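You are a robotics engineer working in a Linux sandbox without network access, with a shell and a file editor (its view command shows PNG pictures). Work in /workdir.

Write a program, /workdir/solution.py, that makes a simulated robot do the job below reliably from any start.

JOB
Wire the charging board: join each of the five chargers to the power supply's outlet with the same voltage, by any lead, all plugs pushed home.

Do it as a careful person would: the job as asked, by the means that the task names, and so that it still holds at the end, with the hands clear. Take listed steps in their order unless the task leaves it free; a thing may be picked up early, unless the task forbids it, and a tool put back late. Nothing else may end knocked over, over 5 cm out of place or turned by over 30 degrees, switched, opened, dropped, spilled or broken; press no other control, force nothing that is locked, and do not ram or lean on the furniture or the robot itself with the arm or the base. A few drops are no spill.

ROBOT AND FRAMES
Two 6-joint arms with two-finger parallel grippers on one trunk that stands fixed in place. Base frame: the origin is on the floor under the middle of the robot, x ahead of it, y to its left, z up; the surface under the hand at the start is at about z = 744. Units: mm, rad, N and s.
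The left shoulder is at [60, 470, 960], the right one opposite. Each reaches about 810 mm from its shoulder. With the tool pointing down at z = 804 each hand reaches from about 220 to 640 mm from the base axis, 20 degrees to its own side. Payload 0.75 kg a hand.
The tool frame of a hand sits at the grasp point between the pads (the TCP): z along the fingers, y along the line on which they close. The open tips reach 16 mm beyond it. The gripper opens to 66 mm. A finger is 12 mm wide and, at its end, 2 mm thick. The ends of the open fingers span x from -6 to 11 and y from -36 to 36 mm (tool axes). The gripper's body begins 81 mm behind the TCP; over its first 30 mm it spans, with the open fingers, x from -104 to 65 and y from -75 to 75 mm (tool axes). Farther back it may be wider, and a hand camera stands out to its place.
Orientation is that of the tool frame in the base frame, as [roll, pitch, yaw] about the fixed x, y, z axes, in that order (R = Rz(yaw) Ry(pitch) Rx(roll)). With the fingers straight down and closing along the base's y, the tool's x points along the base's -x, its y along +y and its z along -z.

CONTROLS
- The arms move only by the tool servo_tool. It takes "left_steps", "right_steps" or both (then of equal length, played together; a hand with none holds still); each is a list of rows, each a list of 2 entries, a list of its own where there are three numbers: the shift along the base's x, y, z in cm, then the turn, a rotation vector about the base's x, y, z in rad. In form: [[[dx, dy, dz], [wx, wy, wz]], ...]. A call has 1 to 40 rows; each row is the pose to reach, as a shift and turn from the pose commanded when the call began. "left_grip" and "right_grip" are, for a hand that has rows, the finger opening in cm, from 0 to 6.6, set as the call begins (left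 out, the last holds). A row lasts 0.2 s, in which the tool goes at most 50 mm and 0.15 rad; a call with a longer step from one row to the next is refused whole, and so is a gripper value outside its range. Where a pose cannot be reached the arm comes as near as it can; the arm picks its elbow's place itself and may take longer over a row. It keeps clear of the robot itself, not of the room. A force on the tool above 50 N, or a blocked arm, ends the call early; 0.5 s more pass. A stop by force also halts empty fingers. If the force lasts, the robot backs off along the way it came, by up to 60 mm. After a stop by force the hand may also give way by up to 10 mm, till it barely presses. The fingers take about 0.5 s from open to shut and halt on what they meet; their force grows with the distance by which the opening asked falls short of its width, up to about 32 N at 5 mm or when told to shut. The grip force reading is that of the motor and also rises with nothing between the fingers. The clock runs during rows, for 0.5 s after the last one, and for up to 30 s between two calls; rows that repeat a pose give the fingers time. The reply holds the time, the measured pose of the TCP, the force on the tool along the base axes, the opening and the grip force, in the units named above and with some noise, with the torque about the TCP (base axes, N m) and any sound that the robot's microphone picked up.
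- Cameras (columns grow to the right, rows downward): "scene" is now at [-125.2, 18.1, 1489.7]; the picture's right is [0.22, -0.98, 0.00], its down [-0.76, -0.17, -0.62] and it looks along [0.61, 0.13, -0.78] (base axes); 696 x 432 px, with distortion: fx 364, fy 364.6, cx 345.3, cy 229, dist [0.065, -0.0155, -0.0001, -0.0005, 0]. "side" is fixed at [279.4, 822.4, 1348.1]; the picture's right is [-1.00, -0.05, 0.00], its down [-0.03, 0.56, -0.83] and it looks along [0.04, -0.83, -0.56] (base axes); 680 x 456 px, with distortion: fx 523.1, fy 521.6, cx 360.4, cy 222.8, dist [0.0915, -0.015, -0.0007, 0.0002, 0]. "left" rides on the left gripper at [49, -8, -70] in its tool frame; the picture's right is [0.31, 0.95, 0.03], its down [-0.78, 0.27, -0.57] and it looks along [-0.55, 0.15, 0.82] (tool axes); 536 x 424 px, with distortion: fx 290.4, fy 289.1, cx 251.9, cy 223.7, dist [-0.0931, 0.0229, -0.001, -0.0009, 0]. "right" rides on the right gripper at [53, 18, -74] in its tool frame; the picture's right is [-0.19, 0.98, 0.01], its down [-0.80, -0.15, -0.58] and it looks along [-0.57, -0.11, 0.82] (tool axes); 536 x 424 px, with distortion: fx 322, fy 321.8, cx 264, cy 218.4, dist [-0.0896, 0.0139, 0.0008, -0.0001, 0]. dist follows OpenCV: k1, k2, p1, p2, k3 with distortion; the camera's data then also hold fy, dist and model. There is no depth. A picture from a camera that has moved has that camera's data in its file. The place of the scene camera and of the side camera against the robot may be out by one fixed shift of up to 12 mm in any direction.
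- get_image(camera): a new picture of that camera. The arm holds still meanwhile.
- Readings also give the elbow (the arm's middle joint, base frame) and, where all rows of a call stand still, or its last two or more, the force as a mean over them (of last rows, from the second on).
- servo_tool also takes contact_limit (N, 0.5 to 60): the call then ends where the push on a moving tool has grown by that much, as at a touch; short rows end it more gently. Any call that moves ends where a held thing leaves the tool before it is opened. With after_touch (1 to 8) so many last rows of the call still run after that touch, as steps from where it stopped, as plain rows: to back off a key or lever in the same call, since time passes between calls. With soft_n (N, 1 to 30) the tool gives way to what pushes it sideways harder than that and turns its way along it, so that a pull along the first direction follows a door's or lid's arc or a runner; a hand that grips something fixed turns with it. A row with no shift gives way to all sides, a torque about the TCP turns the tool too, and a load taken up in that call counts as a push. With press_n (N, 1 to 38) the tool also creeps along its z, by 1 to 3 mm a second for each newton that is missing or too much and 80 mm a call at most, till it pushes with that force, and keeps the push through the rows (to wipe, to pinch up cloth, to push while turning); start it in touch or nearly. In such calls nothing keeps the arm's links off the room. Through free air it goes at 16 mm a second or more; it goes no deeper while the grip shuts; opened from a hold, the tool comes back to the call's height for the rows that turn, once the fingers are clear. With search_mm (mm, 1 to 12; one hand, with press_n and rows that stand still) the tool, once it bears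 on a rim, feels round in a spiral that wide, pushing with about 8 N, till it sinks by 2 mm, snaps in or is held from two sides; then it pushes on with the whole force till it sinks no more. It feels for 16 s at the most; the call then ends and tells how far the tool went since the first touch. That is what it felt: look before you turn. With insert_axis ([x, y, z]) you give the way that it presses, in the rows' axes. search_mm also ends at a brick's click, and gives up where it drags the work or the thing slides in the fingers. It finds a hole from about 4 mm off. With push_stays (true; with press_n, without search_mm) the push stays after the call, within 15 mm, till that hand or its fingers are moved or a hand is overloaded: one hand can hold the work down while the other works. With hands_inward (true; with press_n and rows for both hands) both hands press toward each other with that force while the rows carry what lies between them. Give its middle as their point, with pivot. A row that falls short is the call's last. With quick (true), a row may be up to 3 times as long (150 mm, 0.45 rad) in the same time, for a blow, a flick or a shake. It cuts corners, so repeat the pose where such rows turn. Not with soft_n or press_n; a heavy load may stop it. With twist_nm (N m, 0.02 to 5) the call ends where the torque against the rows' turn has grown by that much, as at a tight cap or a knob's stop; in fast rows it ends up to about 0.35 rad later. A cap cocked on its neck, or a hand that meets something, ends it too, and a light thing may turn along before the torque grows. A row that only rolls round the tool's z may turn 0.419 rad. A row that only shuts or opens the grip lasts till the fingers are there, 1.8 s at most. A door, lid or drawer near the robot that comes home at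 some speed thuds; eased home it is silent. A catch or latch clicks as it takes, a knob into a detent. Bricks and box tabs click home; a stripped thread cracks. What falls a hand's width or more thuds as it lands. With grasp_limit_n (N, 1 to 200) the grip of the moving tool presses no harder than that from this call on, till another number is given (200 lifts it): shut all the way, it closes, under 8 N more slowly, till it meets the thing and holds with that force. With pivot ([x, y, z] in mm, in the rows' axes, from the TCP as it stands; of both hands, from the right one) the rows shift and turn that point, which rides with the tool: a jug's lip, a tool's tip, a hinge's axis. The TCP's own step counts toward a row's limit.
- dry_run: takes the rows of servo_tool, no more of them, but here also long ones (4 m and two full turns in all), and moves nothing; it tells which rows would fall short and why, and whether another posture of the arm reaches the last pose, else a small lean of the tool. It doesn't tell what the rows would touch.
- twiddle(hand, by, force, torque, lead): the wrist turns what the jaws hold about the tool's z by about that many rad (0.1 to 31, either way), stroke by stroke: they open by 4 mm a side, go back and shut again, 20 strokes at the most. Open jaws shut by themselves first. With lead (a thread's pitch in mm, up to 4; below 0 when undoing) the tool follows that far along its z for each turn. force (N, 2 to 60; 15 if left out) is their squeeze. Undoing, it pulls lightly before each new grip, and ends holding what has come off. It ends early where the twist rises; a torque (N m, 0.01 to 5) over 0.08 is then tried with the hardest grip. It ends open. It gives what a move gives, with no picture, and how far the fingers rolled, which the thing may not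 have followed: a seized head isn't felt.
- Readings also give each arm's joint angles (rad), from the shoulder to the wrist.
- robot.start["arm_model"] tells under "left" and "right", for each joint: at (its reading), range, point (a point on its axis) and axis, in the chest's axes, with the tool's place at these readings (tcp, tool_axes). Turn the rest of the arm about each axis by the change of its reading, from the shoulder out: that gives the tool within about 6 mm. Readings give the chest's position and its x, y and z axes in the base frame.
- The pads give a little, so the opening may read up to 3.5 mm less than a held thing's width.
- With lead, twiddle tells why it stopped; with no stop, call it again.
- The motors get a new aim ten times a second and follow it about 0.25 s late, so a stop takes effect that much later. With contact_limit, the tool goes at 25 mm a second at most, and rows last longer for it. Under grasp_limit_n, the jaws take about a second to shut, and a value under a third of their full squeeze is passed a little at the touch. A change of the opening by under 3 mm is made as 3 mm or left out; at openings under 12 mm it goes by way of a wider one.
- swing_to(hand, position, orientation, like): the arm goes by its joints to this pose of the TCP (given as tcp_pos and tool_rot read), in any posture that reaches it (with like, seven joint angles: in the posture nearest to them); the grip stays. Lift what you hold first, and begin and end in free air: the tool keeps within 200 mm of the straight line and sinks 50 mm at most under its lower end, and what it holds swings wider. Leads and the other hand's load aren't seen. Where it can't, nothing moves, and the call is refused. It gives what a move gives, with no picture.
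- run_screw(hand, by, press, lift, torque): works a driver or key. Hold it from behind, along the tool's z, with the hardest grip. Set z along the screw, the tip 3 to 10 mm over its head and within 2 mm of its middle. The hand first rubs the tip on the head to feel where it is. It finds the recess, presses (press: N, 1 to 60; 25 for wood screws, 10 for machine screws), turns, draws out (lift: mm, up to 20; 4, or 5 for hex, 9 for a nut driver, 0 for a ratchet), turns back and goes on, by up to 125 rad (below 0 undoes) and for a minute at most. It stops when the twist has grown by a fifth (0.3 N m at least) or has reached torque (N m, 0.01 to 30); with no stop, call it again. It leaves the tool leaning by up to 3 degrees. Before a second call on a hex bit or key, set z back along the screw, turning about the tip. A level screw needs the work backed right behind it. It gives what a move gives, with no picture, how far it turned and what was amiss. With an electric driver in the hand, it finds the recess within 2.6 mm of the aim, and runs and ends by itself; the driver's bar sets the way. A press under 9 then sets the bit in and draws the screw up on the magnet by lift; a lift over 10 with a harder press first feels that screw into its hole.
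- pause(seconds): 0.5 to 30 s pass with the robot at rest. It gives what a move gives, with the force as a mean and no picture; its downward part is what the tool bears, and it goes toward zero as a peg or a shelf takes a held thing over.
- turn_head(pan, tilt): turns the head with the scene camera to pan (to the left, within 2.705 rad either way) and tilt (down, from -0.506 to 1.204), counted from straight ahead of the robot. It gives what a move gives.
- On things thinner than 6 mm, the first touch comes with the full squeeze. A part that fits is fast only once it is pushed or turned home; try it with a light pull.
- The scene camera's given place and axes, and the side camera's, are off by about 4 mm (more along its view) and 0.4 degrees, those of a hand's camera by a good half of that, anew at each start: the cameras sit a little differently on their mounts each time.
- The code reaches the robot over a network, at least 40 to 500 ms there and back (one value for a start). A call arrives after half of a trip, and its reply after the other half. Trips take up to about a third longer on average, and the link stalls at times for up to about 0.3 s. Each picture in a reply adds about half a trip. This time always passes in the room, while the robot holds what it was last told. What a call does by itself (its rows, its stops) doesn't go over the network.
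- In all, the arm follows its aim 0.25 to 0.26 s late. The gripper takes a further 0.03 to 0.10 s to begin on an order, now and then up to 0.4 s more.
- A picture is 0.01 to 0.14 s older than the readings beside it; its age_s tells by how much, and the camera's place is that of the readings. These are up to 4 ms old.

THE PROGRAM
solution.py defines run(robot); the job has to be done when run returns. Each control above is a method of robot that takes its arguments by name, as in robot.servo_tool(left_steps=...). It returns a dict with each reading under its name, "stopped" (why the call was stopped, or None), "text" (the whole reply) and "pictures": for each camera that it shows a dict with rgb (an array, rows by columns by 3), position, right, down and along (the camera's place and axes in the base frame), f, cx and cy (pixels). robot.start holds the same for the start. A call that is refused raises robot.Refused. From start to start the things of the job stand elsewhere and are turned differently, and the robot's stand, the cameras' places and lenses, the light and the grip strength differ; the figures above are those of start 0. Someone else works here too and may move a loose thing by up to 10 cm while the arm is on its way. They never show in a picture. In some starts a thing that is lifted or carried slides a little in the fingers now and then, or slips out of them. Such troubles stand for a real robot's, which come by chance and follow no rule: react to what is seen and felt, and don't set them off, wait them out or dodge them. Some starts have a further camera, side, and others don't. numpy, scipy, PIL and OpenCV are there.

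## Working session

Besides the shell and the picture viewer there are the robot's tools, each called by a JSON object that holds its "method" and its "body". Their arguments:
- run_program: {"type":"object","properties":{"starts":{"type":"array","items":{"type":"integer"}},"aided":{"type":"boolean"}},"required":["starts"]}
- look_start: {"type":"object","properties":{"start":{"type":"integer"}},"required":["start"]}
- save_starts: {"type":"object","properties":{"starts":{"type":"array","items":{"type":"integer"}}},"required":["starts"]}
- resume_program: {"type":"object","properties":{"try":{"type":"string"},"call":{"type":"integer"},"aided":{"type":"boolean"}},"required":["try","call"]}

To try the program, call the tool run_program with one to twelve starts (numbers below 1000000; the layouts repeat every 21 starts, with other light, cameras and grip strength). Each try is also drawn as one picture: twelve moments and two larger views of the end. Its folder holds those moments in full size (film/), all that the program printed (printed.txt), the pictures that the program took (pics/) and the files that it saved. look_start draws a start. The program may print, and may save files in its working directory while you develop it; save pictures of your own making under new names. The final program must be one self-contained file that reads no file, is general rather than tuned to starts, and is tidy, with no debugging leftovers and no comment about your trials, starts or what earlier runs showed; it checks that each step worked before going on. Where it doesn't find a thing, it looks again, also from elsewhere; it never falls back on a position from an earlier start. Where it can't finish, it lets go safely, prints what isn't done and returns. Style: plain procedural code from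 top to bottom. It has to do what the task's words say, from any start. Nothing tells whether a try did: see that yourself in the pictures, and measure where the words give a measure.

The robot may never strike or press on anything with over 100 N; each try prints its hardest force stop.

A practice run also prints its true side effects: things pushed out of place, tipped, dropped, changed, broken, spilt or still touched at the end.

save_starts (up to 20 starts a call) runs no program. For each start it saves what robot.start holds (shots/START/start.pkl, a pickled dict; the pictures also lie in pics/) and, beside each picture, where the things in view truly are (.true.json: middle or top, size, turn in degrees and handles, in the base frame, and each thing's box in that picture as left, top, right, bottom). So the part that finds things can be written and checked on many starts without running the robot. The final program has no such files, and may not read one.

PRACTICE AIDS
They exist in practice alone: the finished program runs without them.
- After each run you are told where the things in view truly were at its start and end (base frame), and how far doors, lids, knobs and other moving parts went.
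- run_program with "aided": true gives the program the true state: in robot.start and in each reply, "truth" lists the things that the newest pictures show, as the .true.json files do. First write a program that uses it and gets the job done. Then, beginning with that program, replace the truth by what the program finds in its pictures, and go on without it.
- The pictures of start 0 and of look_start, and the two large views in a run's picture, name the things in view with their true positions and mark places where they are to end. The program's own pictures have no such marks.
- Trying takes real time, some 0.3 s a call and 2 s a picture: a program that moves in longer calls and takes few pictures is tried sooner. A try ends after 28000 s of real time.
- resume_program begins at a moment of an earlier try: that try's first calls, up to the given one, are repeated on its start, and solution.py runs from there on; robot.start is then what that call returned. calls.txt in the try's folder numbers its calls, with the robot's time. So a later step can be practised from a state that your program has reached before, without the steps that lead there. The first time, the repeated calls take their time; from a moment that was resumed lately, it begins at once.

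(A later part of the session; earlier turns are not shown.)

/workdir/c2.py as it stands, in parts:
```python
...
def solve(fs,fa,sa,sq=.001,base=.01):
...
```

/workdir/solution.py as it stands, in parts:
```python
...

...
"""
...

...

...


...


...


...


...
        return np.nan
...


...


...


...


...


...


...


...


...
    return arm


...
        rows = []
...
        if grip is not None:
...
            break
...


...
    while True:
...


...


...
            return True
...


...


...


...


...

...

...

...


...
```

```bash
cd /workdir; mkdir -p src; cat > src/p1.py <<'E'
"""Wire the charging board: join each charger to the supply's outlet of the same voltage.

Lengths are in mm and angles in rad. A pose is a place and a rotation matrix. The board's own
coordinates are: along the row of sockets (to the left), up from it, and out of the faces.
"""
import itertools
from types import SimpleNamespace

import cv2
import numpy as np
from scipy import ndimage, optimize
from scipy.spatial.transform import Rotation

UP = np.array([0.0, 0.0, 1.0])

# The arm: its links, the play that friction leaves between a joint and its aim, and how far
# joint zeros, joint gains, the shoulder's place and the tool's place may be from the readings.
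LINKS = np.array([[0, 0, 0], [59.55, 0, 300], [0, 0, 300], [0, 0, 0], [0, 0, 0], [0, 0, 199.8]])
PLAY = np.array([0.004, 0.010, 0.006, 0.002, 0.002, 0.002])
USUAL_JOINTS = np.array([0.8, 0.5, 1.6, -0.5, 0.7, 1.3])
ARM_SPREAD = np.array([0.02, 0.01, 0.01, 0.05, 0.025, 0.05] + [0.007] * 3 + [0.002] * 3
                      + [1.5] * 3 + [1.0] * 3)

# The outline of a finger's end as the hand camera sees it (tool frame, y from the inner face).
FINGER = np.array([[-17.3, 4.33, -28.7], [-1.37, 0, 16.3], [8.35, 0, 16.3], [8.35, 2.45, 16.3],
                   [13.27, 12.6, -7.7]])
FINGERTIP = np.array([3.5, 0, 16.3])


# ---------------------------------------------------------------- geometry and pictures

def unit(v):
    return v / np.linalg.norm(v, axis=-1, keepdims=True)


def turn(vector):
    return cv2.Rodrigues(np.asarray(vector, float))[0]


def heading(yaw):
    return np.array([np.cos(yaw), np.sin(yaw), 0.0])


def wrapped(angle):
    return (angle + np.pi) % (2 * np.pi) - np.pi


def hand_rotation(yaw, lean, roll=0.0):
    """Fingers down, leaning forward along yaw, then rolled about that level direction."""
    return Rotation.from_euler("ZXY", [yaw, roll, -lean]).as_matrix() @ np.diag([-1.0, 1, -1])


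def camera_from(picture):
    axes = np.array([picture["right"], picture["down"], picture["along"]], float).T
    return SimpleNamespace(
        place=np.array(picture["position"], float), axes=Rotation.from_matrix(axes).as_matrix(),
        focus=np.array([picture["f"], picture.get("fy", picture["f"])], float),
        middle=np.array([picture["cx"], picture["cy"]], float),
        dist=np.array(picture.get("dist", np.zeros(5)), float),
        rgb=np.asarray(picture["rgb"], np.uint8))


def changed(thing, **fields):
    return SimpleNamespace(**{**vars(thing), **fields})


def project(camera, points):
    """Pixels of points; those behind the camera or far outside its view land off the picture."""
    seen = (points - camera.place) @ camera.axes
    depth = np.maximum(seen[..., 2], 1e-3)
    x, y = seen[..., 0] / depth, seen[..., 1] / depth
    x, y = np.clip(x, -5, 5), np.clip(y, -5, 5)
    k1, k2, p1, p2, k3 = camera.dist
    r2 = np.minimum(x * x + y * y, 3)
    gain = 1 + r2 * (k1 + r2 * (k2 + r2 * k3))
    bent = np.stack([x * gain + 2 * p1 * x * y + p2 * (r2 + 2 * x * x),
                     y * gain + 2 * p2 * x * y + p1 * (r2 + 2 * y * y)], -1)
    return bent * camera.focus + camera.middle


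def sample(image, pixels, outside=0.0):
    """The image at a two-dimensional array of pixel places."""
    return cv2.remap(np.asarray(image, np.float32), pixels.astype(np.float32), None,
                     cv2.INTER_LINEAR, borderValue=(outside,) * 3)


def colours_at(camera, points):
    return sample(camera.rgb, project(camera, points))


def grid(*ranges):
    return np.meshgrid(*[np.arange(*r) for r in ranges], indexing="ij")


def peak(values):
    """Index of the largest value to a fraction; nan where it lies at an end."""
    k = int(np.argmax(values))
    if not 0 < k < len(values) - 1:
        return np.nan
    before, top, after = values[k - 1:k + 2]
    return k + 0.5 * (before - after) / (before - 2 * top + after - 1e-9)


def climb(score, start, steps):
    """The nearest maximum of score, and its value there."""
    count = len(start)
    best = optimize.minimize(
        lambda v: -score(start + v * steps), np.zeros(count), method="Nelder-Mead",
        options=dict(initial_simplex=np.vstack([np.zeros(count), np.eye(count)]),
                     xatol=0.03, fatol=1e-3, maxfev=400))
    return start + best.x * steps, -best.fun


# ---------------------------------------------------------------- the arms

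def forward(arm, joints):
    """Tool pose at these joint angles, and the Jacobian of its place."""
    place, rotation = arm.shoulder, np.eye(3)
    axes, pivots = [], []
    for k, angle in enumerate(joints):
        axis = -arm.side * UP if k in (0, 3, 5) else np.array([0.0, 1, 0])
        axes.append(rotation @ axis)
        pivots.append(place)
        rotation = rotation @ turn(axis * angle)
        place = place + rotation @ LINKS[k]
    return place, rotation, np.cross(axes, place - np.array(pivots)).T


def inverse(arm, place, rotation):
    """Joint angles for a tool pose; out of reach the arm comes out stretched."""
    wrist = place - rotation @ LINKS[5] - arm.shoulder
    upper, fore = np.linalg.norm(LINKS[1]), LINKS[2, 2]
    span = np.clip(np.linalg.norm(wrist), 50, upper + fore - 0.01)
    crook = np.arctan2(LINKS[1, 0], LINKS[1, 2])
    waist = np.arctan2(wrist[1], wrist[0])
    shoulder = (np.arctan2(np.hypot(*wrist[:2]), wrist[2]) - crook
                - np.arccos((upper ** 2 + span ** 2 - fore ** 2) / (2 * upper * span)))
    elbow = np.arccos((span ** 2 - upper ** 2 - fore ** 2) / (2 * upper * fore)) + crook
    rest = (turn(UP * waist) @ turn([0, shoulder + elbow, 0])).T @ rotation
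    return np.array([-arm.side * waist, shoulder, elbow,
                     -arm.side * np.arctan2(rest[1, 2], rest[0, 2]),
                     np.arccos(np.clip(rest[2, 2], -1, 1)),
                     -arm.side * np.arctan2(rest[2, 1], -rest[2, 0])])


def true_pose(arm, joints=None, error=None):
    """Where the tool really is at these readings (the present ones if left out)."""
    joints = arm.joints if joints is None else joints
    error = arm.error if error is None else error
    place, rotation, _ = forward(arm, joints + error[:6] + error[6:12] * (joints - USUAL_JOINTS))
    return place + error[12:15] + rotation @ error[15:], rotation


def joints_for(arm, place, rotation):
    """The readings at which the tool really has this pose."""
    error = arm.error
    joints = inverse(arm, place - error[12:15] - rotation @ error[15:], rotation) - error[:6]
    return joints - error[6:12] * (joints - USUAL_JOINTS)


def ease(arm, place, rotation):
    """How far a pose is from a stretched elbow, a straight wrist and the joints' ends."""
    q = joints_for(arm, place, rotation)
    return min(q[2] - 0.5, 2.8 - q[2], 1.19 - q[1], 2.6 - abs(q[3]), q[4] - 0.2, 2.05 - q[4],
               2.95 - abs(q[5]))


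def take_readings(arm, reply):
    joints = np.delete(np.array(reply[arm.name + "_joint angles"], float), 2)
    place, _, jacobian = forward(arm, joints)
    arm.joints = joints + np.linalg.pinv(jacobian) @ (reply[arm.name + "_tcp_pos"] - place)
    arm.opening = reply[arm.name + "_opening"]
    arm.force = np.array(reply.get(arm.name + "_mean force", reply[arm.name + "_ft_force"]))
    arm.stopped = reply["stopped"]


def new_arm(robot, name, side):
    shoulder = np.array(robot.start["arm_model"][name]["point"][1], float)
    arm = SimpleNamespace(name=name, side=side, shoulder=shoulder + robot.start["chest position"],
                          error=np.zeros(len(ARM_SPREAD)), lead=np.zeros(6), parked=False)
    take_readings(arm, robot.start)
    pictures = robot.start["pictures"]
    if name not in pictures:
        pictures = robot.get_image(camera=name)["pictures"]
    camera = camera_from(pictures[name])
    place, rotation, _ = forward(arm, arm.joints)
    arm.told_mount = rotation.T @ (camera.place - place), rotation.T @ camera.axes
    arm.mount = arm.told_mount
    return arm


def send(robot, arm, aims, grip=None, **options):
    """Lead the motors' aim, which stands at joints + lead, through these joint angles."""
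    last = arm.joints + arm.lead
    for first in range(0, len(aims), 40):
        origin, facing, _ = forward(arm, last)
        rows = []
        for last in aims[first:first + 40]:
            place, rotation, _ = forward(arm, last)
            rows.append([((place - origin) / 10).tolist(),
                         Rotation.from_matrix(rotation @ facing.T).as_rotvec().tolist()])
        options[arm.name + "_steps"] = rows
        if grip is not None:
            options[arm.name + "_grip"] = grip / 10
        reply = robot.servo_tool(**options)
        take_readings(arm, reply)
        if arm.stopped:
            break
    arm.lead = np.zeros(6) if arm.stopped else last - arm.joints
    return reply


def straight_path(arm, goal, step):
    """Joint angles that take the tool along a line while the wrist's joints turn evenly."""
    begin, end = forward(arm, arm.joints)[0], forward(arm, goal)[0]
    count = int(max(np.linalg.norm(end - begin) / step, abs(goal - arm.joints).max() / 0.16)) + 1
    while True:
        path = [arm.joints]
        for share in np.arange(1, count + 1) / count:
            joints = arm.joints + share * (goal - arm.joints)
            for _ in range(4):
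                place, _, jacobian = forward(arm, joints)
                big = jacobian[:, :3]
                joints[:3] += np.linalg.solve(big.T @ big + 300 * np.eye(3),
                                              big.T @ (begin + share * (end - begin) - place))
                joints[2] = max(joints[2], min(0.45, goal[2]))
            path.append(joints)
        turns = Rotation.from_matrix([forward(arm, joints)[1] for joints in path])
        if (turns[1:] * turns[:-1].inv()).magnitude().max() < 0.105 or count > 150:
            return np.array(path)
        count += 1 + count // 5


def move(robot, arm, place, rotation, grip=None, step=30.0, **options):
    """One move through free air, each joint aimed ahead by what its friction holds back."""
    path = straight_path(arm, joints_for(arm, place, rotation), step)
    lead, aims = arm.lead, []
    for before, joints in zip(path, path[1:]):
        lead = np.clip(lead + PLAY * (joints - before) / 0.0008, -PLAY, PLAY)
        aims.append(joints + lead)
    reply = send(robot, arm, aims, grip, **options)
    arm.lead = np.zeros(6) if arm.stopped else lead
    arm.parked = False
    return reply


def settle(robot, arm, target, rotation, point, tolerance, tries=5, **options):
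    """Bring a point of the tool frame to the target, correcting by the readings."""
    for _ in range(tries):
        move(robot, arm, target - rotation @ point, rotation, **options)
        place, facing = true_pose(arm)
        if np.linalg.norm(place + facing @ point - target) < tolerance:
            return True
    return False


def set_grip(robot, arm, opening):
    lead = arm.lead
    send(robot, arm, [arm.joints + lead] * 3, opening)
    arm.lead = lead


def rise(robot, arm, height, **options):
    place, rotation = true_pose(arm)
    if place[2] < height - 10:
        move(robot, arm, np.r_[place[:2], height], rotation, **options)


def park(robot, arm):
    """Take the hand up and aside, out of the scene camera's view and the other arm's way."""
    if not arm.parked:
        rise(robot, arm, 900)
        move(robot, arm, np.array([330, 520.0 * arm.side, 1020]), hand_rotation(0, 0.15), step=36)
        arm.parked = True


def seen_from(view, place, rotation, mount):
    return changed(view, place=place + rotation @ mount[0], axes=rotation @ mount[1])


def hand_view(robot, arm):
    """A picture from the hand, with the camera where it really is."""
    view = camera_from(robot.get_image(camera=arm.name)["pictures"][arm.name])
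    rotation = view.axes @ arm.told_mount[1].T
    view.joints = inverse(arm, view.place - rotation @ arm.told_mount[0], rotation)
    view.arm, view.opening = arm, arm.opening
    return placed(view)


def placed(view, error=None):
    return seen_from(view, *true_pose(view.arm, view.joints, error), view.arm.mount)


def in_tool_frame(view):
    return seen_from(view, np.zeros(3), np.eye(3), view.arm.mount)


def finger_mask(view):
    """1 in those pixels of a hand picture that the fingers do not hide."""
    mask = np.ones(view.rgb.shape[:2], np.float32)
    corners = np.vstack([FINGER, [[-27, 6, -55], [-27, 30, -55], [20, 4, -35], [20, 30, -35],
                                  [14, 18, -11], [0, 20, -11]]])
    for side in (-1, 1):
        points = (corners + [0, view.opening / 2, 0]) * [1, side, 1]
        hull = cv2.convexHull(np.round(project(in_tool_frame(view), points)).astype(np.int32))
        cv2.fillConvexPoly(mask, hull, 0)
    return cv2.erode(mask, np.ones((3, 3)))


def find_mount(arm, views):
    """Find the camera's place on the hand from the outline of the open fingers."""
    light = np.max([view.rgb.max(2) for view in views], 0).astype(np.float32)
    light = np.sqrt(cv2.GaussianBlur(light, (0, 0), 0.7))
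    camera = in_tool_frame(views[0])
    points, normals = [], []
    for side, (a, b) in itertools.product((-1, 1), ((0, 1), (1, 2), (3, 4))):
        corners = (FINGER + [0, views[0].opening / 2, 0]) * [1, side, 1]
        along = np.linspace(corners[a], corners[b], 22)[2:-2]
        tangent = unit(np.gradient(project(camera, along), axis=0))
        points.append(along)
        normals.append(tangent[:, ::-1] * [side, -side])
    points, normals = np.vstack(points), np.vstack(normals)

    def contrast(pixels, width):
        step = sample(light, pixels + width * normals) - sample(light, pixels - width * normals)
        return np.tanh(step / 5).mean(1)

    def shifted(v):
        return changed(camera, place=camera.place + v[:3], axes=turn(v[3:]) @ camera.axes)

    shifts = np.stack(grid(*[(-9, 9.1, 0.75)] * 3), -1).reshape(-1, 1, 3)
    rough = shifts[contrast(project(camera, points - shifts), 2.5).argmax(), 0]
    fine, _ = climb(lambda v: 100 * contrast(project(shifted(v), points[None]), 1.0)[0]
                    - 0.1 * np.sum((v[3:] / 0.004) ** 2),
                    np.r_[rough, 0, 0, 0], np.array([0.4] * 3 + [0.002] * 3))
    arm.mount = shifted(fine).place, shifted(fine).axes


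E
cat > src/p2.py <<'E'
# ---------------------------------------------------------------- the board

# The board's make at size 1: six boxes in a row, of which the third is the supply. It only
# guides the search. The board's pose, the boxes' size and places, and the labels are measured.
BOX_PLACES = np.array([252, 161, 0, -151, -226.6, -302.4])
BOX_HALF_WIDTHS = [28, 28, 94, 28, 28, 28]
BOX_COLOURS = np.array([[1, 0.78, 0.12], [0.48, 0.65, 0.38], [0.33, 0.36, 0.4], [1.2, 1.2, 1.15],
                        [0.18, 0.38, 0.7], [0.9, 0.22, 0.2]])
WOOD_COLOUR = [0.85, 0.65, 0.42]
BOX_OF_SOCKET = np.array([0, 1, 2, 2, 2, 2, 2, 3, 4, 5])
SOCKET_IN_BOX = 37.4 * np.array([0, 0, 2, 1, 0, -1, -2, 0, 0, 0])
CHARGERS, OUTLETS = [0, 1, 7, 8, 9], [2, 3, 4, 5, 6]
SOCKET_HEIGHT, LABEL_RISE, ROUGH_TABLE = 31.0, 19.6, 742.0

# A board is x, y, z and yaw of the supply's middle outlet, the size, and each box's shift.
BOARD_SPREAD = np.array([15, 12, 8, 0.02, 0.04] + [1.0] * 6)


def on_board(board, along, up=0.0, out=0.0):
    along, up, out = (v[..., None] for v in np.broadcast_arrays(along, up, out))
    return board[:3] + along * heading(board[3] + np.pi / 2) + up * UP - out * heading(board[3])


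def socket_row(board):
    return (BOX_PLACES + board[5:])[BOX_OF_SOCKET] + SOCKET_IN_BOX * board[4]


def scene_view(robot):
    return camera_from(robot.get_image(camera="scene")["pictures"]["scene"])


def spot_board(camera, height):
    """Find the board in a scene picture, given its sockets' height; None if it isn't seen."""
    x, y = grid((200, 800, 4.0), (-700, 700, 4.0))
    above = colours_at(camera, np.stack([x, y, x * 0 + height + 20], -1))
    table = np.median(above[(x > 280) & (x < 420) & (abs(y) < 200)], 0) + 1
    hue, saturation, value = cv2.split(cv2.cvtColor(above / table, cv2.COLOR_RGB2HSV))
    blobs = {}
    for box, middle, width, least in ((0, 48, 14, 0.5), (1, 105, 40, 0.18), (4, 214, 22, 0.4),
                                      (5, 2, 16, 0.45)):
        match = (abs((hue - middle + 180) % 360 - 180) < width) & (saturation > least)
        blobs[box] = np.sqrt(abs(cv2.blur(np.float32(match & (value > 0.3)), (14, 24))))
    yaws = np.radians(np.arange(-25, 26))
    votes = np.array([sum(ndimage.shift(blob, -heading(yaw + np.pi / 2)[:2] * BOX_PLACES[box] / 4,
                                        order=0) for box, blob in blobs.items()) for yaw in yaws])
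    k, row, column = np.unravel_index(votes.argmax(), votes.shape)

    def board_at(v):
        return np.r_[v[0], v[1], height, v[2], 1.03, np.zeros(6)]

    up, along = grid((32, -34, -1.5), (300, -350, -1.5))
    front = np.zeros(up.shape + (3,), np.float32) + np.float32(WOOD_COLOUR)
    for place, half, colour in zip(BOX_PLACES, BOX_HALF_WIDTHS, BOX_COLOURS):
        front[(abs(along - place) < half * 1.03) & (up > -18.5)] = colour
    for place in socket_row(board_at(np.zeros(3))):
        front[(abs(along - place) < 16.5) & (abs(up - 20) < 8.5)] = 1.0
    front = cv2.GaussianBlur(front, (0, 0), 1.3)
    front = unit((front - front.mean((0, 1))).ravel())

    def likeness(v):
        seen = colours_at(camera, on_board(board_at(v), along, up)) / table
        seen = (seen - seen.mean((0, 1))).ravel()
        return seen @ front / (np.linalg.norm(seen) + 1e-6)

    rough = max((np.array([x[row, column] + back, y[row, column], yaws[k] + skew])
                 for back in range(-70, 1, 5) for skew in (-0.03, 0, 0.03)), key=likeness)
    best, score = climb(likeness, rough, np.array([4, 4, 0.015]))
    return board_at(best) if score > 0.5 else None


def find_board(robot):
    """Look for the board with the head, and leave the head turned to the work."""
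    for pan, tilt in ((0, 0.95), (0.35, 0.85), (-0.35, 0.85), (0, 0.7)):
        robot.turn_head(pan=pan, tilt=tilt)
        board = spot_board(scene_view(robot), ROUGH_TABLE + SOCKET_HEIGHT)
        if board is not None:
            return board
    return None


def hole_contrast(grey, pitch):
    """How much darker a socket-sized disc is than its ring: on average, and on the worst side."""
    down, right = grid(*[(-5, 5.01, pitch)] * 2)
    radius, angle = np.hypot(down, right), np.arctan2(down, right)
    disc = np.clip((2.7 - radius) / pitch + 0.5, 0, 1) * (0.3 + radius / 2.7)
    ring = np.exp(-((radius - 3.45) / 0.35) ** 2)
    arcs = [ring * (np.cos(angle - k * np.pi / 3) > 0.8) for k in range(6)]
    steps = [cv2.filter2D(np.log(grey + 12), -1, arc / arc.sum() - disc / disc.sum())
             for arc in arcs]
    return np.mean(steps, 0), np.min(steps, 0)


def rough_marks(view, board, doubt):
    """Spot holes with writing over them, and tell by their spacing which sockets they are."""
    up, along = grid((90, -70, -0.5), (330, -380, -0.5))
    points = on_board(board, along, up)
    grey = colours_at(view, points).mean(2)
    paper = cv2.morphologyEx(grey, cv2.MORPH_CLOSE, np.ones((11, 11)))
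    ink = (paper - grey) / (paper + 40)
    writing = 2 * (cv2.blur(ink, (45, 23)) - cv2.blur(ink, (45, 47)))
    writing = np.roll(cv2.dilate(writing, np.ones((9, 1))), 40, 0)
    mean, worst = hole_contrast(grey, 0.5)
    score = np.clip(writing / 0.15, 0, 1) * np.tanh(np.maximum(worst, 0) / 0.1)
    score *= np.linalg.norm(points - view.place, axis=-1) < 340
    tops = (score * mean == ndimage.maximum_filter(score * mean, 45)) & (score > 0.15)
    spots, weights = along[tops] + 1j * up[tops], np.sqrt(score[tops])
    row, best, marks = socket_row(board), 1.5, []
    for a, b in itertools.permutations(range(len(spots)), 2):
        for first, second in itertools.combinations(range(len(row)), 2):
            stretch = (spots[a] - spots[b]) / (row[first] - row[second])
            if abs(stretch - 1) > 0.25:
                continue
            misses = abs((spots[a] + stretch * (row - row[first]))[:, None] - spots)
            fits = weights * np.maximum(1 - (misses / 7) ** 2, 0)
            total = (fits.max(1).sum() - abs(stretch - 1) ** 2 / 0.06
                     - abs(spots[a] + spots[b] - row[first] - row[second]) ** 2 / (4 * doubt) ** 2)
            if total > best:
                best = total
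                marks = [(k, 0, project(view, points[tops][fits[k].argmax()]))
                         for k in range(len(row)) if fits[k].max() > 0.25]
    return marks


def face_patch(view, board, socket):
    """The face round a socket at four cells a mm of size 1: coordinates, points and colours."""
    up, along = grid((36, -12, -0.25), (24, -24, -0.25))
    points = on_board(board, socket_row(board)[socket] + along * board[4], up * board[4])
    return up, along, points, colours_at(view, points)


def find_hole(view, board, socket, doubt):
    """Where the picture shows a socket's hole on the face; None if it doesn't."""
    up, along, points, colours = face_patch(view, board, socket)
    mean, worst = hole_contrast(colours.mean(2), 0.25)
    likely = (np.hypot(up, along) < doubt) & (worst > 0.04) & (worst > 0.4 * mean)
    if not likely.any():
        return None
    i, j = np.unravel_index((mean * likely).argmax(), mean.shape)
    down, right = peak(mean[i - 1:i + 2, j]) - 1, peak(mean[i, j - 1:j + 2]) - 1
    if np.isnan(down + right):
        return None
    return (points[i, j] + down * (points[1, 0] - points[0, 0])
            + right * (points[0, 1] - points[0, 0]))


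def find_label(view, board, socket):
    """Where the picture shows the middle of a socket's label; None without its four edges."""
    up, along, _, colours = face_patch(view, board, socket)
    up = up - LABEL_RISE
    white = cv2.GaussianBlur(colours.min(2), (0, 0), 1.5)
    white /= np.percentile(white[(abs(up) < 8) & (abs(along) < 15)], 90) + 10
    middle = []
    for image, across, beside, half, span in ((white.T, along[0], up[:, 0], 16, 4.5),
                                              (white, up[:, 0], along[0], 8.5, 11)):
        slope = np.median(np.gradient(image, axis=0)[:, abs(beside) < span], axis=1)
        edges = []
        for side in (1, -1):
            near = abs(across - side * half) < 2.5
            if (side * slope[near]).max() < 0.02:
                return None
            edges.append(across[near][0] - 0.25 * peak(side * slope[near]))
        if not abs(edges[0] - edges[1] - 2 * half) < 1.3:
            return None
        middle.append(np.mean(edges) * board[4])
    return on_board(board, socket_row(board)[socket] + middle[0], LABEL_RISE * board[4] + middle[1])


def exact_marks(view, board):
    """Pixels of the holes (kind 0) and labels (kind 1) that lie close to where they should."""
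    marks, free = [], cv2.erode(finger_mask(view), np.ones((11, 11)), borderValue=0)
    for socket, place in enumerate(on_board(board, socket_row(board))):
        sight = place - view.place
        if np.linalg.norm(sight) > 320 or unit(sight) @ heading(board[3]) < 0.45:
            continue
        found = find_hole(view, board, socket, 3.5), find_label(view, board, socket)
        for kind, point in enumerate(found):
            if point is not None and sample(free, project(view, point[None, None]))[0, 0] > 0.9:
                marks.append((socket, kind, project(view, point)))
    return marks


def mark_misses(view, board, error):
    sockets, kinds, pixels = (np.array(column) for column in zip(*view.marks))
    points = on_board(board, socket_row(board)[sockets], LABEL_RISE * board[4] * kinds, -0.2 * kinds)
    return (project(placed(view, error), points) - pixels).ravel()


def adjust(job):
    """Fit the board and both arms' errors to all the marks that the hand cameras have seen."""
    size, each = len(BOARD_SPREAD), len(ARM_SPREAD)
    spread = np.r_[BOARD_SPREAD, ARM_SPREAD, ARM_SPREAD]
    prior = np.r_[job.first_board, np.zeros(2 * each)]
    state = np.concatenate([job.board] + [arm.error for arm in job.arms])
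    for sweep in range(4):
        normal, slope = np.eye(len(state)), (state - prior) / spread
        for view in (view for view in job.views if view.marks):
            used = np.r_[:size, np.arange(each) + size + each * (view.arm is job.arms[1])]
            trials = state[used] + np.vstack([0 * used, np.diag(spread[used]) * 1e-3])
            misses = np.array([mark_misses(view, v[:size], v[size:]) for v in trials])
            miss, jacobian = misses[0], (misses[1:] - misses[0]).T / 1e-3
            shake = jacobian[:, size:size + 6] / ARM_SPREAD[:6] * 0.0012
            noise = np.full(len(miss), view.noise ** 2)
            weight = np.linalg.inv(np.diag(noise) + shake @ shake.T)
            if sweep > 1:
                weight = np.linalg.inv(np.diag(noise + (noise * (weight @ miss)) ** 2)
                                       + shake @ shake.T)
            normal[np.ix_(used, used)] += jacobian.T @ weight @ jacobian
            slope[used] += jacobian.T @ weight @ miss
        state = state - spread * np.linalg.solve(normal, slope)
    job.board, job.arms[0].error, job.arms[1].error = np.split(state, [size, size + each])


def survey_pose(job, arm, along, distance):
    """A pose that shows this part of the row past the fingertips, unlike the earlier ones."""
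    target = on_board(job.board, along, 12.0)
    earlier = [view.joints for view in job.views if view.arm is arm]
    best, pose = -np.inf, None
    for yaw, lean, roll in itertools.product((-0.45, -0.2, 0, 0.25), (0.5, 0.65, 0.8),
                                             (-0.55, -0.3, 0, 0.25)):
        rotation = hand_rotation(job.board[3] + yaw * arm.side, lean, roll * arm.side)
        place = target - rotation @ (np.array([-0.27, 0, 0.96]) * distance + arm.mount[0])
        if ease(arm, place, rotation) < 0.1 or place[2] < job.board[2] + 65:
            continue
        joints = joints_for(arm, place, rotation)
        novelty = min((np.linalg.norm((joints - q) * [2, 1, 1, 1, 2, 1]) for q in earlier), default=0)
        merit = novelty - 1.2 * abs(yaw) - 0.8 * abs(roll) + lean
        if merit > best:
            best, pose = merit, (place, rotation)
    return pose


def survey(robot, job, arm, stations):
    """Look along the board with one hand, to measure both the board and that arm's errors."""
    for along, distance in stations:
        pose = survey_pose(job, arm, along, distance)
        if pose is None:
            continue
        if arm.parked:
            move(robot, arm, pose[0] + 50 * UP, pose[1], grip=66, step=36)
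        move(robot, arm, *pose, grip=66)
        view = hand_view(robot, arm)
        known = sum(len(other.marks) for other in job.views if other.arm is arm)
        view.marks, view.noise = rough_marks(view, job.board, 10 if known > 12 else 22), 1.0
        job.views.append(view)
        adjust(job)
        view.marks, view.noise = exact_marks(placed(view), job.board), 0.15
        adjust(job)
    park(robot, arm)


def label_picture(job, socket):
    """The writing on a socket's label, from the picture that shows all of it largest."""
    up, along = grid((7.5, -7.6, -0.25), (14.5, -14.6, -0.25))
    size = job.board[4]
    points = on_board(job.board, socket_row(job.board)[socket] + along * size, (LABEL_RISE + up) * size)
    best, writing = 200, None
    for view in job.views:
        pixels = project(placed(view), points)
        area = cv2.contourArea(np.float32([pixels[0, 0], pixels[0, -1], pixels[-1, -1], pixels[-1, 0]]))
        if len(view.marks) > 2 and area > best and sample(finger_mask(view), pixels).min() > 0.5:
            best, writing = area, cv2.GaussianBlur(sample(view.rgb, pixels).mean(2), (0, 0), 2)
    return writing


def pair_sockets(labels):
    """Pair each charger with the outlet whose label shows the same voltage."""
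    likeness = np.array([[cv2.matchTemplate(labels[charger], labels[outlet][4:-4, 5:-5],
                                            cv2.TM_CCOEFF_NORMED).max()
                          for outlet in OUTLETS] for charger in CHARGERS])
    return [(CHARGERS[a], OUTLETS[b]) for a, b in zip(*optimize.linear_sum_assignment(-likeness))
            if likeness[a, b] > 0.8]


def measure_board(robot, job):
    """Survey the board from both hands until every label is read; tells whether that worked."""
    left, right = job.arms
    for shift in (0, 25, -25):
        job.views, job.board = [], job.first_board
        for arm in job.arms:
            arm.error, arm.mount = np.zeros(len(ARM_SPREAD)), arm.told_mount
        for arm, places in ((left, (110, 60, 215, 190, 120, 40, 0, -60, -150)),
                            (right, (-110, -60, -255, -215, -130, -40, 0, 60, 140))):
            distances = (220, 195, 170, 185, 160, 170, 160, 175, 175)
            survey(robot, job, arm, zip(np.add(places, shift), distances))
            views = [view for view in job.views if view.arm is arm]
            if views:
                find_mount(arm, views)
                adjust(job)
        for view in job.views:
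            view.marks = exact_marks(placed(view), job.board)
        adjust(job)
        labels = [label_picture(job, socket) for socket in range(len(BOX_OF_SOCKET))]
        good = [sum(len(view.marks) > 3 for view in job.views if view.arm is arm) for arm in job.arms]
        if min(good) >= 3 and all(label is not None for label in labels):
            job.pairs = pair_sockets(labels)
            if len(job.pairs) == len(CHARGERS):
                return True
    return False


E
cat > src/dev.py <<'E'

# ---- development only
import pickle, time, base64, zlib, traceback
np.set_printoptions(precision=2, suppress=True, linewidth=220)
DEV = SimpleNamespace(n=0, log=[], truth=None, clock=0, out=[])
def note(*a):
    DEV.out.append(f'[{DEV.n} {DEV.clock:.0f}s] ' + ' '.join(f'{x:.2f}' if isinstance(x, (float, np.floating)) else str(x) for x in a))
def keep(tag, **k):
    DEV.log.append((DEV.n, tag, zlib.compress(pickle.dumps(dict(k, truth=DEV.truth)), 1)))
def slim(job):
    return changed(job, views=[])
class Proxy:
    def __init__(s, r): s.r = r; s.start = r.start; s.Refused = r.Refused; DEV.truth = r.start.get('truth')
    def __getattr__(s, k):
        def f(**a):
            DEV.n += 1
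            r = getattr(s.r, k)(**a)
            DEV.truth = r.get('truth', DEV.truth); DEV.clock = r.get('clock', DEV.clock); DEV.reply = r
            if k != 'get_image':
                extra = r['text'].split('head pan, tilt')[-1].split('\n', 1)[1:]
                extra += [l for l in r['text'].split('\n') if 'sound' in l or 'heard' in l]
                if extra: note('REPLY', k, extra)
            return r
        return f
_run = run
def run(robot):
    t = time.process_time()
    try: _run(Proxy(robot))
    except Exception: note(traceback.format_exc()); print(traceback.format_exc())
    note('cpu', time.process_time() - t)
    pickle.dump(DEV.log, open('log.pkl', 'wb')); open('notes.txt', 'w').write('\n'.join(DEV.out) + '\n')
E
cat > e5.py <<'E'
def run(robot):
    job = SimpleNamespace(arms=[new_arm(robot, "left", 1), new_arm(robot, "right", -1)])
    for arm in job.arms: park(robot, arm)
    job.first_board = find_board(robot)
    note('first', job.first_board)
    ok = measure_board(robot, job)
    note(ok, job.board, getattr(job,'pairs',None), [len(v.marks) for v in job.views])
    for a in job.arms: note(a.error[:12]*1e3, a.error[12:], a.mount[0]-a.told_mount[0])
    keep('cal', job=job, scene=scene_view(robot))
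E
cat src/p1.py src/p2.py e5.py src/dev.py > solution.py; python3 -c "import solution"
```

```text
(no output)
```

{"method": "run_program", "body": {"starts": [0,6,11], "aided": true}}

```text
start 0: the program ran to its end; ended at 111 s after 47 calls; force stops 0; side effects: none; picture: runs/007_start0/film.png
truly, at the start (base frame, mm): black lead middle [324.0, 22.0, 747.0]; black barrel plug middle [289.0, 219.0, 750.0], turned -37.0 degrees; black barrel plug middle [309.0, -176.0, 750.0], turned -121.0 degrees; red lead middle [381.0, 137.0, 747.0]; red barrel plug middle [389.0, 356.0, 750.0], turned -7.0 degrees; red barrel plug middle [382.0, -81.0, 750.0], turned 26.0 degrees; white lead middle [423.0, 122.0, 747.0]; white barrel plug middle [422.0, 341.0, 750.0], turned -166.0 degrees; white barrel plug middle [424.0, -97.0, 750.0], turned 25.0 degrees; blue lead middle [383.0, 150.0, 748.0]; blue barrel plug middle [332.0, 360.0, 750.0], turned -117.0 degrees; blue barrel plug middle [404.0, -63.0, 750.0], turned -76.0 degrees; yellow lead middle [442.0, 3.0, 747.0]; yellow barrel plug middle [474.0, 217.0, 750.0], turned -151.0 degrees; yellow barrel plug middle [399.0, -208.0, 750.0], turned -27.0 degrees; insert box middle [301.0, -313.0, 765.0], turned -87.0 degrees
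truly, at the end (base frame, mm): black lead middle [324.0, 22.0, 747.0]; black barrel plug middle [289.0, 219.0, 750.0], turned -37.0 degrees; black barrel plug middle [309.0, -176.0, 750.0], turned -121.0 degrees; red lead middle [381.0, 137.0, 747.0]; red barrel plug middle [389.0, 356.0, 750.0], turned -7.0 degrees; red barrel plug middle [382.0, -81.0, 750.0], turned 26.0 degrees; white lead middle [423.0, 122.0, 747.0]; white barrel plug middle [422.0, 341.0, 750.0], turned -166.0 degrees; white barrel plug middle [424.0, -97.0, 750.0], turned 25.0 degrees; blue lead middle [383.0, 150.0, 748.0]; blue barrel plug middle [332.0, 360.0, 750.0], turned -117.0 degrees; blue barrel plug middle [404.0, -63.0, 750.0], turned -76.0 degrees; yellow lead middle [442.0, 3.0, 747.0]; yellow barrel plug middle [474.0, 217.0, 750.0], turned -151.0 degrees; yellow barrel plug middle [399.0, -208.0, 750.0], turned -27.0 degrees; left case latch middle [543.0, -568.0, 986.0], turned to 85.0 degrees (shut 0.0, open 85.0)
truly, parts that move: left case latch turns from 0 (shut) to 85 (open) degrees: 85 at the start, 85 to 85 on the way, 85 at the end

start 6: the program ran to its end; ended at 105 s after 43 calls; force stops 0; side effects: none; picture: runs/007_start6/film.png
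truly, at the start (base frame, mm): black lead middle [254.0, -85.0, 739.0]; black barrel plug middle [336.0, 104.0, 742.0], turned 110.0 degrees; black barrel plug middle [225.0, -299.0, 742.0], turned -35.0 degrees; red lead middle [407.0, -106.0, 740.0]; red barrel plug middle [361.0, 87.0, 743.0], turned 154.0 degrees; red barrel plug middle [420.0, -318.0, 742.0], turned 174.0 degrees; white lead middle [350.0, -223.0, 739.0]; white barrel plug middle [344.0, -11.0, 742.0], turned 141.0 degrees; white barrel plug middle [296.0, -413.0, 742.0], turned -84.0 degrees; blue lead middle [392.0, -242.0, 739.0]; blue barrel plug middle [374.0, -24.0, 742.0], turned -148.0 degrees; blue barrel plug middle [416.0, -460.0, 742.0], turned 66.0 degrees; yellow lead middle [406.0, -164.0, 740.0]; yellow barrel plug middle [461.0, 44.0, 742.0], turned 130.0 degrees; yellow barrel plug middle [375.0, -380.0, 742.0], turned -79.0 degrees; insert box middle [243.0, -525.0, 758.0], turned -118.0 degrees
truly, at the end (base frame, mm): black lead middle [254.0, -85.0, 739.0]; black barrel plug middle [336.0, 104.0, 742.0], turned 110.0 degrees; black barrel plug middle [225.0, -299.0, 742.0], turned -35.0 degrees; red lead middle [407.0, -106.0, 740.0]; red barrel plug middle [361.0, 87.0, 743.0], turned 154.0 degrees; red barrel plug middle [420.0, -318.0, 742.0], turned 174.0 degrees; white lead middle [350.0, -223.0, 739.0]; white barrel plug middle [344.0, -11.0, 742.0], turned 141.0 degrees; white barrel plug middle [296.0, -413.0, 742.0], turned -84.0 degrees; blue lead middle [392.0, -242.0, 739.0]; blue barrel plug middle [374.0, -24.0, 742.0], turned -148.0 degrees; blue barrel plug middle [416.0, -460.0, 742.0], turned 66.0 degrees; yellow lead middle [406.0, -164.0, 740.0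]; yellow barrel plug middle [461.0, 44.0, 742.0], turned 130.0 degrees; yellow barrel plug middle [375.0, -380.0, 742.0], turned -79.0 degrees; insert box middle [331.0, -538.0, 758.0], turned -105.0 degrees

start 11: the program ran to its end; ended at 113 s after 45 calls; force stops 0; side effects: none; picture: runs/007_start11/film.png
truly, at the start (base frame, mm): black lead middle [273.0, 47.0, 738.0]; black barrel plug middle [251.0, 265.0, 742.0], turned 176.0 degrees; black barrel plug middle [316.0, -168.0, 742.0], turned -44.0 degrees; red lead middle [371.0, 64.0, 738.0]; red barrel plug middle [285.0, 257.0, 742.0], turned 134.0 degrees; red barrel plug middle [343.0, -135.0, 742.0], turned -39.0 degrees; white lead middle [379.0, 135.0, 738.0]; white barrel plug middle [360.0, 336.0, 742.0], turned 122.0 degrees; white barrel plug middle [394.0, -72.0, 742.0], turned -64.0 degrees; blue lead middle [411.0, 134.0, 738.0]; blue barrel plug middle [415.0, 350.0, 742.0], turned 130.0 degrees; blue barrel plug middle [453.0, -81.0, 742.0], turned -170.0 degrees; yellow lead middle [435.0, 123.0, 739.0]; yellow barrel plug middle [480.0, 315.0, 742.0], turned 112.0 degrees; yellow barrel plug middle [472.0, -80.0, 745.0], turned 76.0 degrees; insert box middle [443.0, -210.0, 758.0], turned -122.0 degrees
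truly, at the end (base frame, mm): black lead middle [273.0, 47.0, 738.0]; black barrel plug middle [251.0, 265.0, 742.0], turned 176.0 degrees; black barrel plug middle [316.0, -168.0, 742.0], turned -44.0 degrees; red lead middle [371.0, 64.0, 738.0]; red barrel plug middle [285.0, 257.0, 742.0], turned 134.0 degrees; red barrel plug middle [343.0, -135.0, 742.0], turned -39.0 degrees; white lead middle [379.0, 135.0, 738.0]; white barrel plug middle [360.0, 336.0, 742.0], turned 122.0 degrees; white barrel plug middle [394.0, -72.0, 742.0], turned -64.0 degrees; blue lead middle [411.0, 134.0, 738.0]; blue barrel plug middle [415.0, 350.0, 742.0], turned 130.0 degrees; blue barrel plug middle [453.0, -81.0, 742.0], turned -170.0 degrees; yellow lead middle [435.0, 123.0, 739.0]; yellow barrel plug middle [480.0, 315.0, 742.0], turned 112.0 degrees; yellow barrel plug middle [472.0, -80.0, 745.0], turned 76.0 degrees; lock cylinder middle [342.0, 566.0, 759.0], turned -84.0 degrees
```

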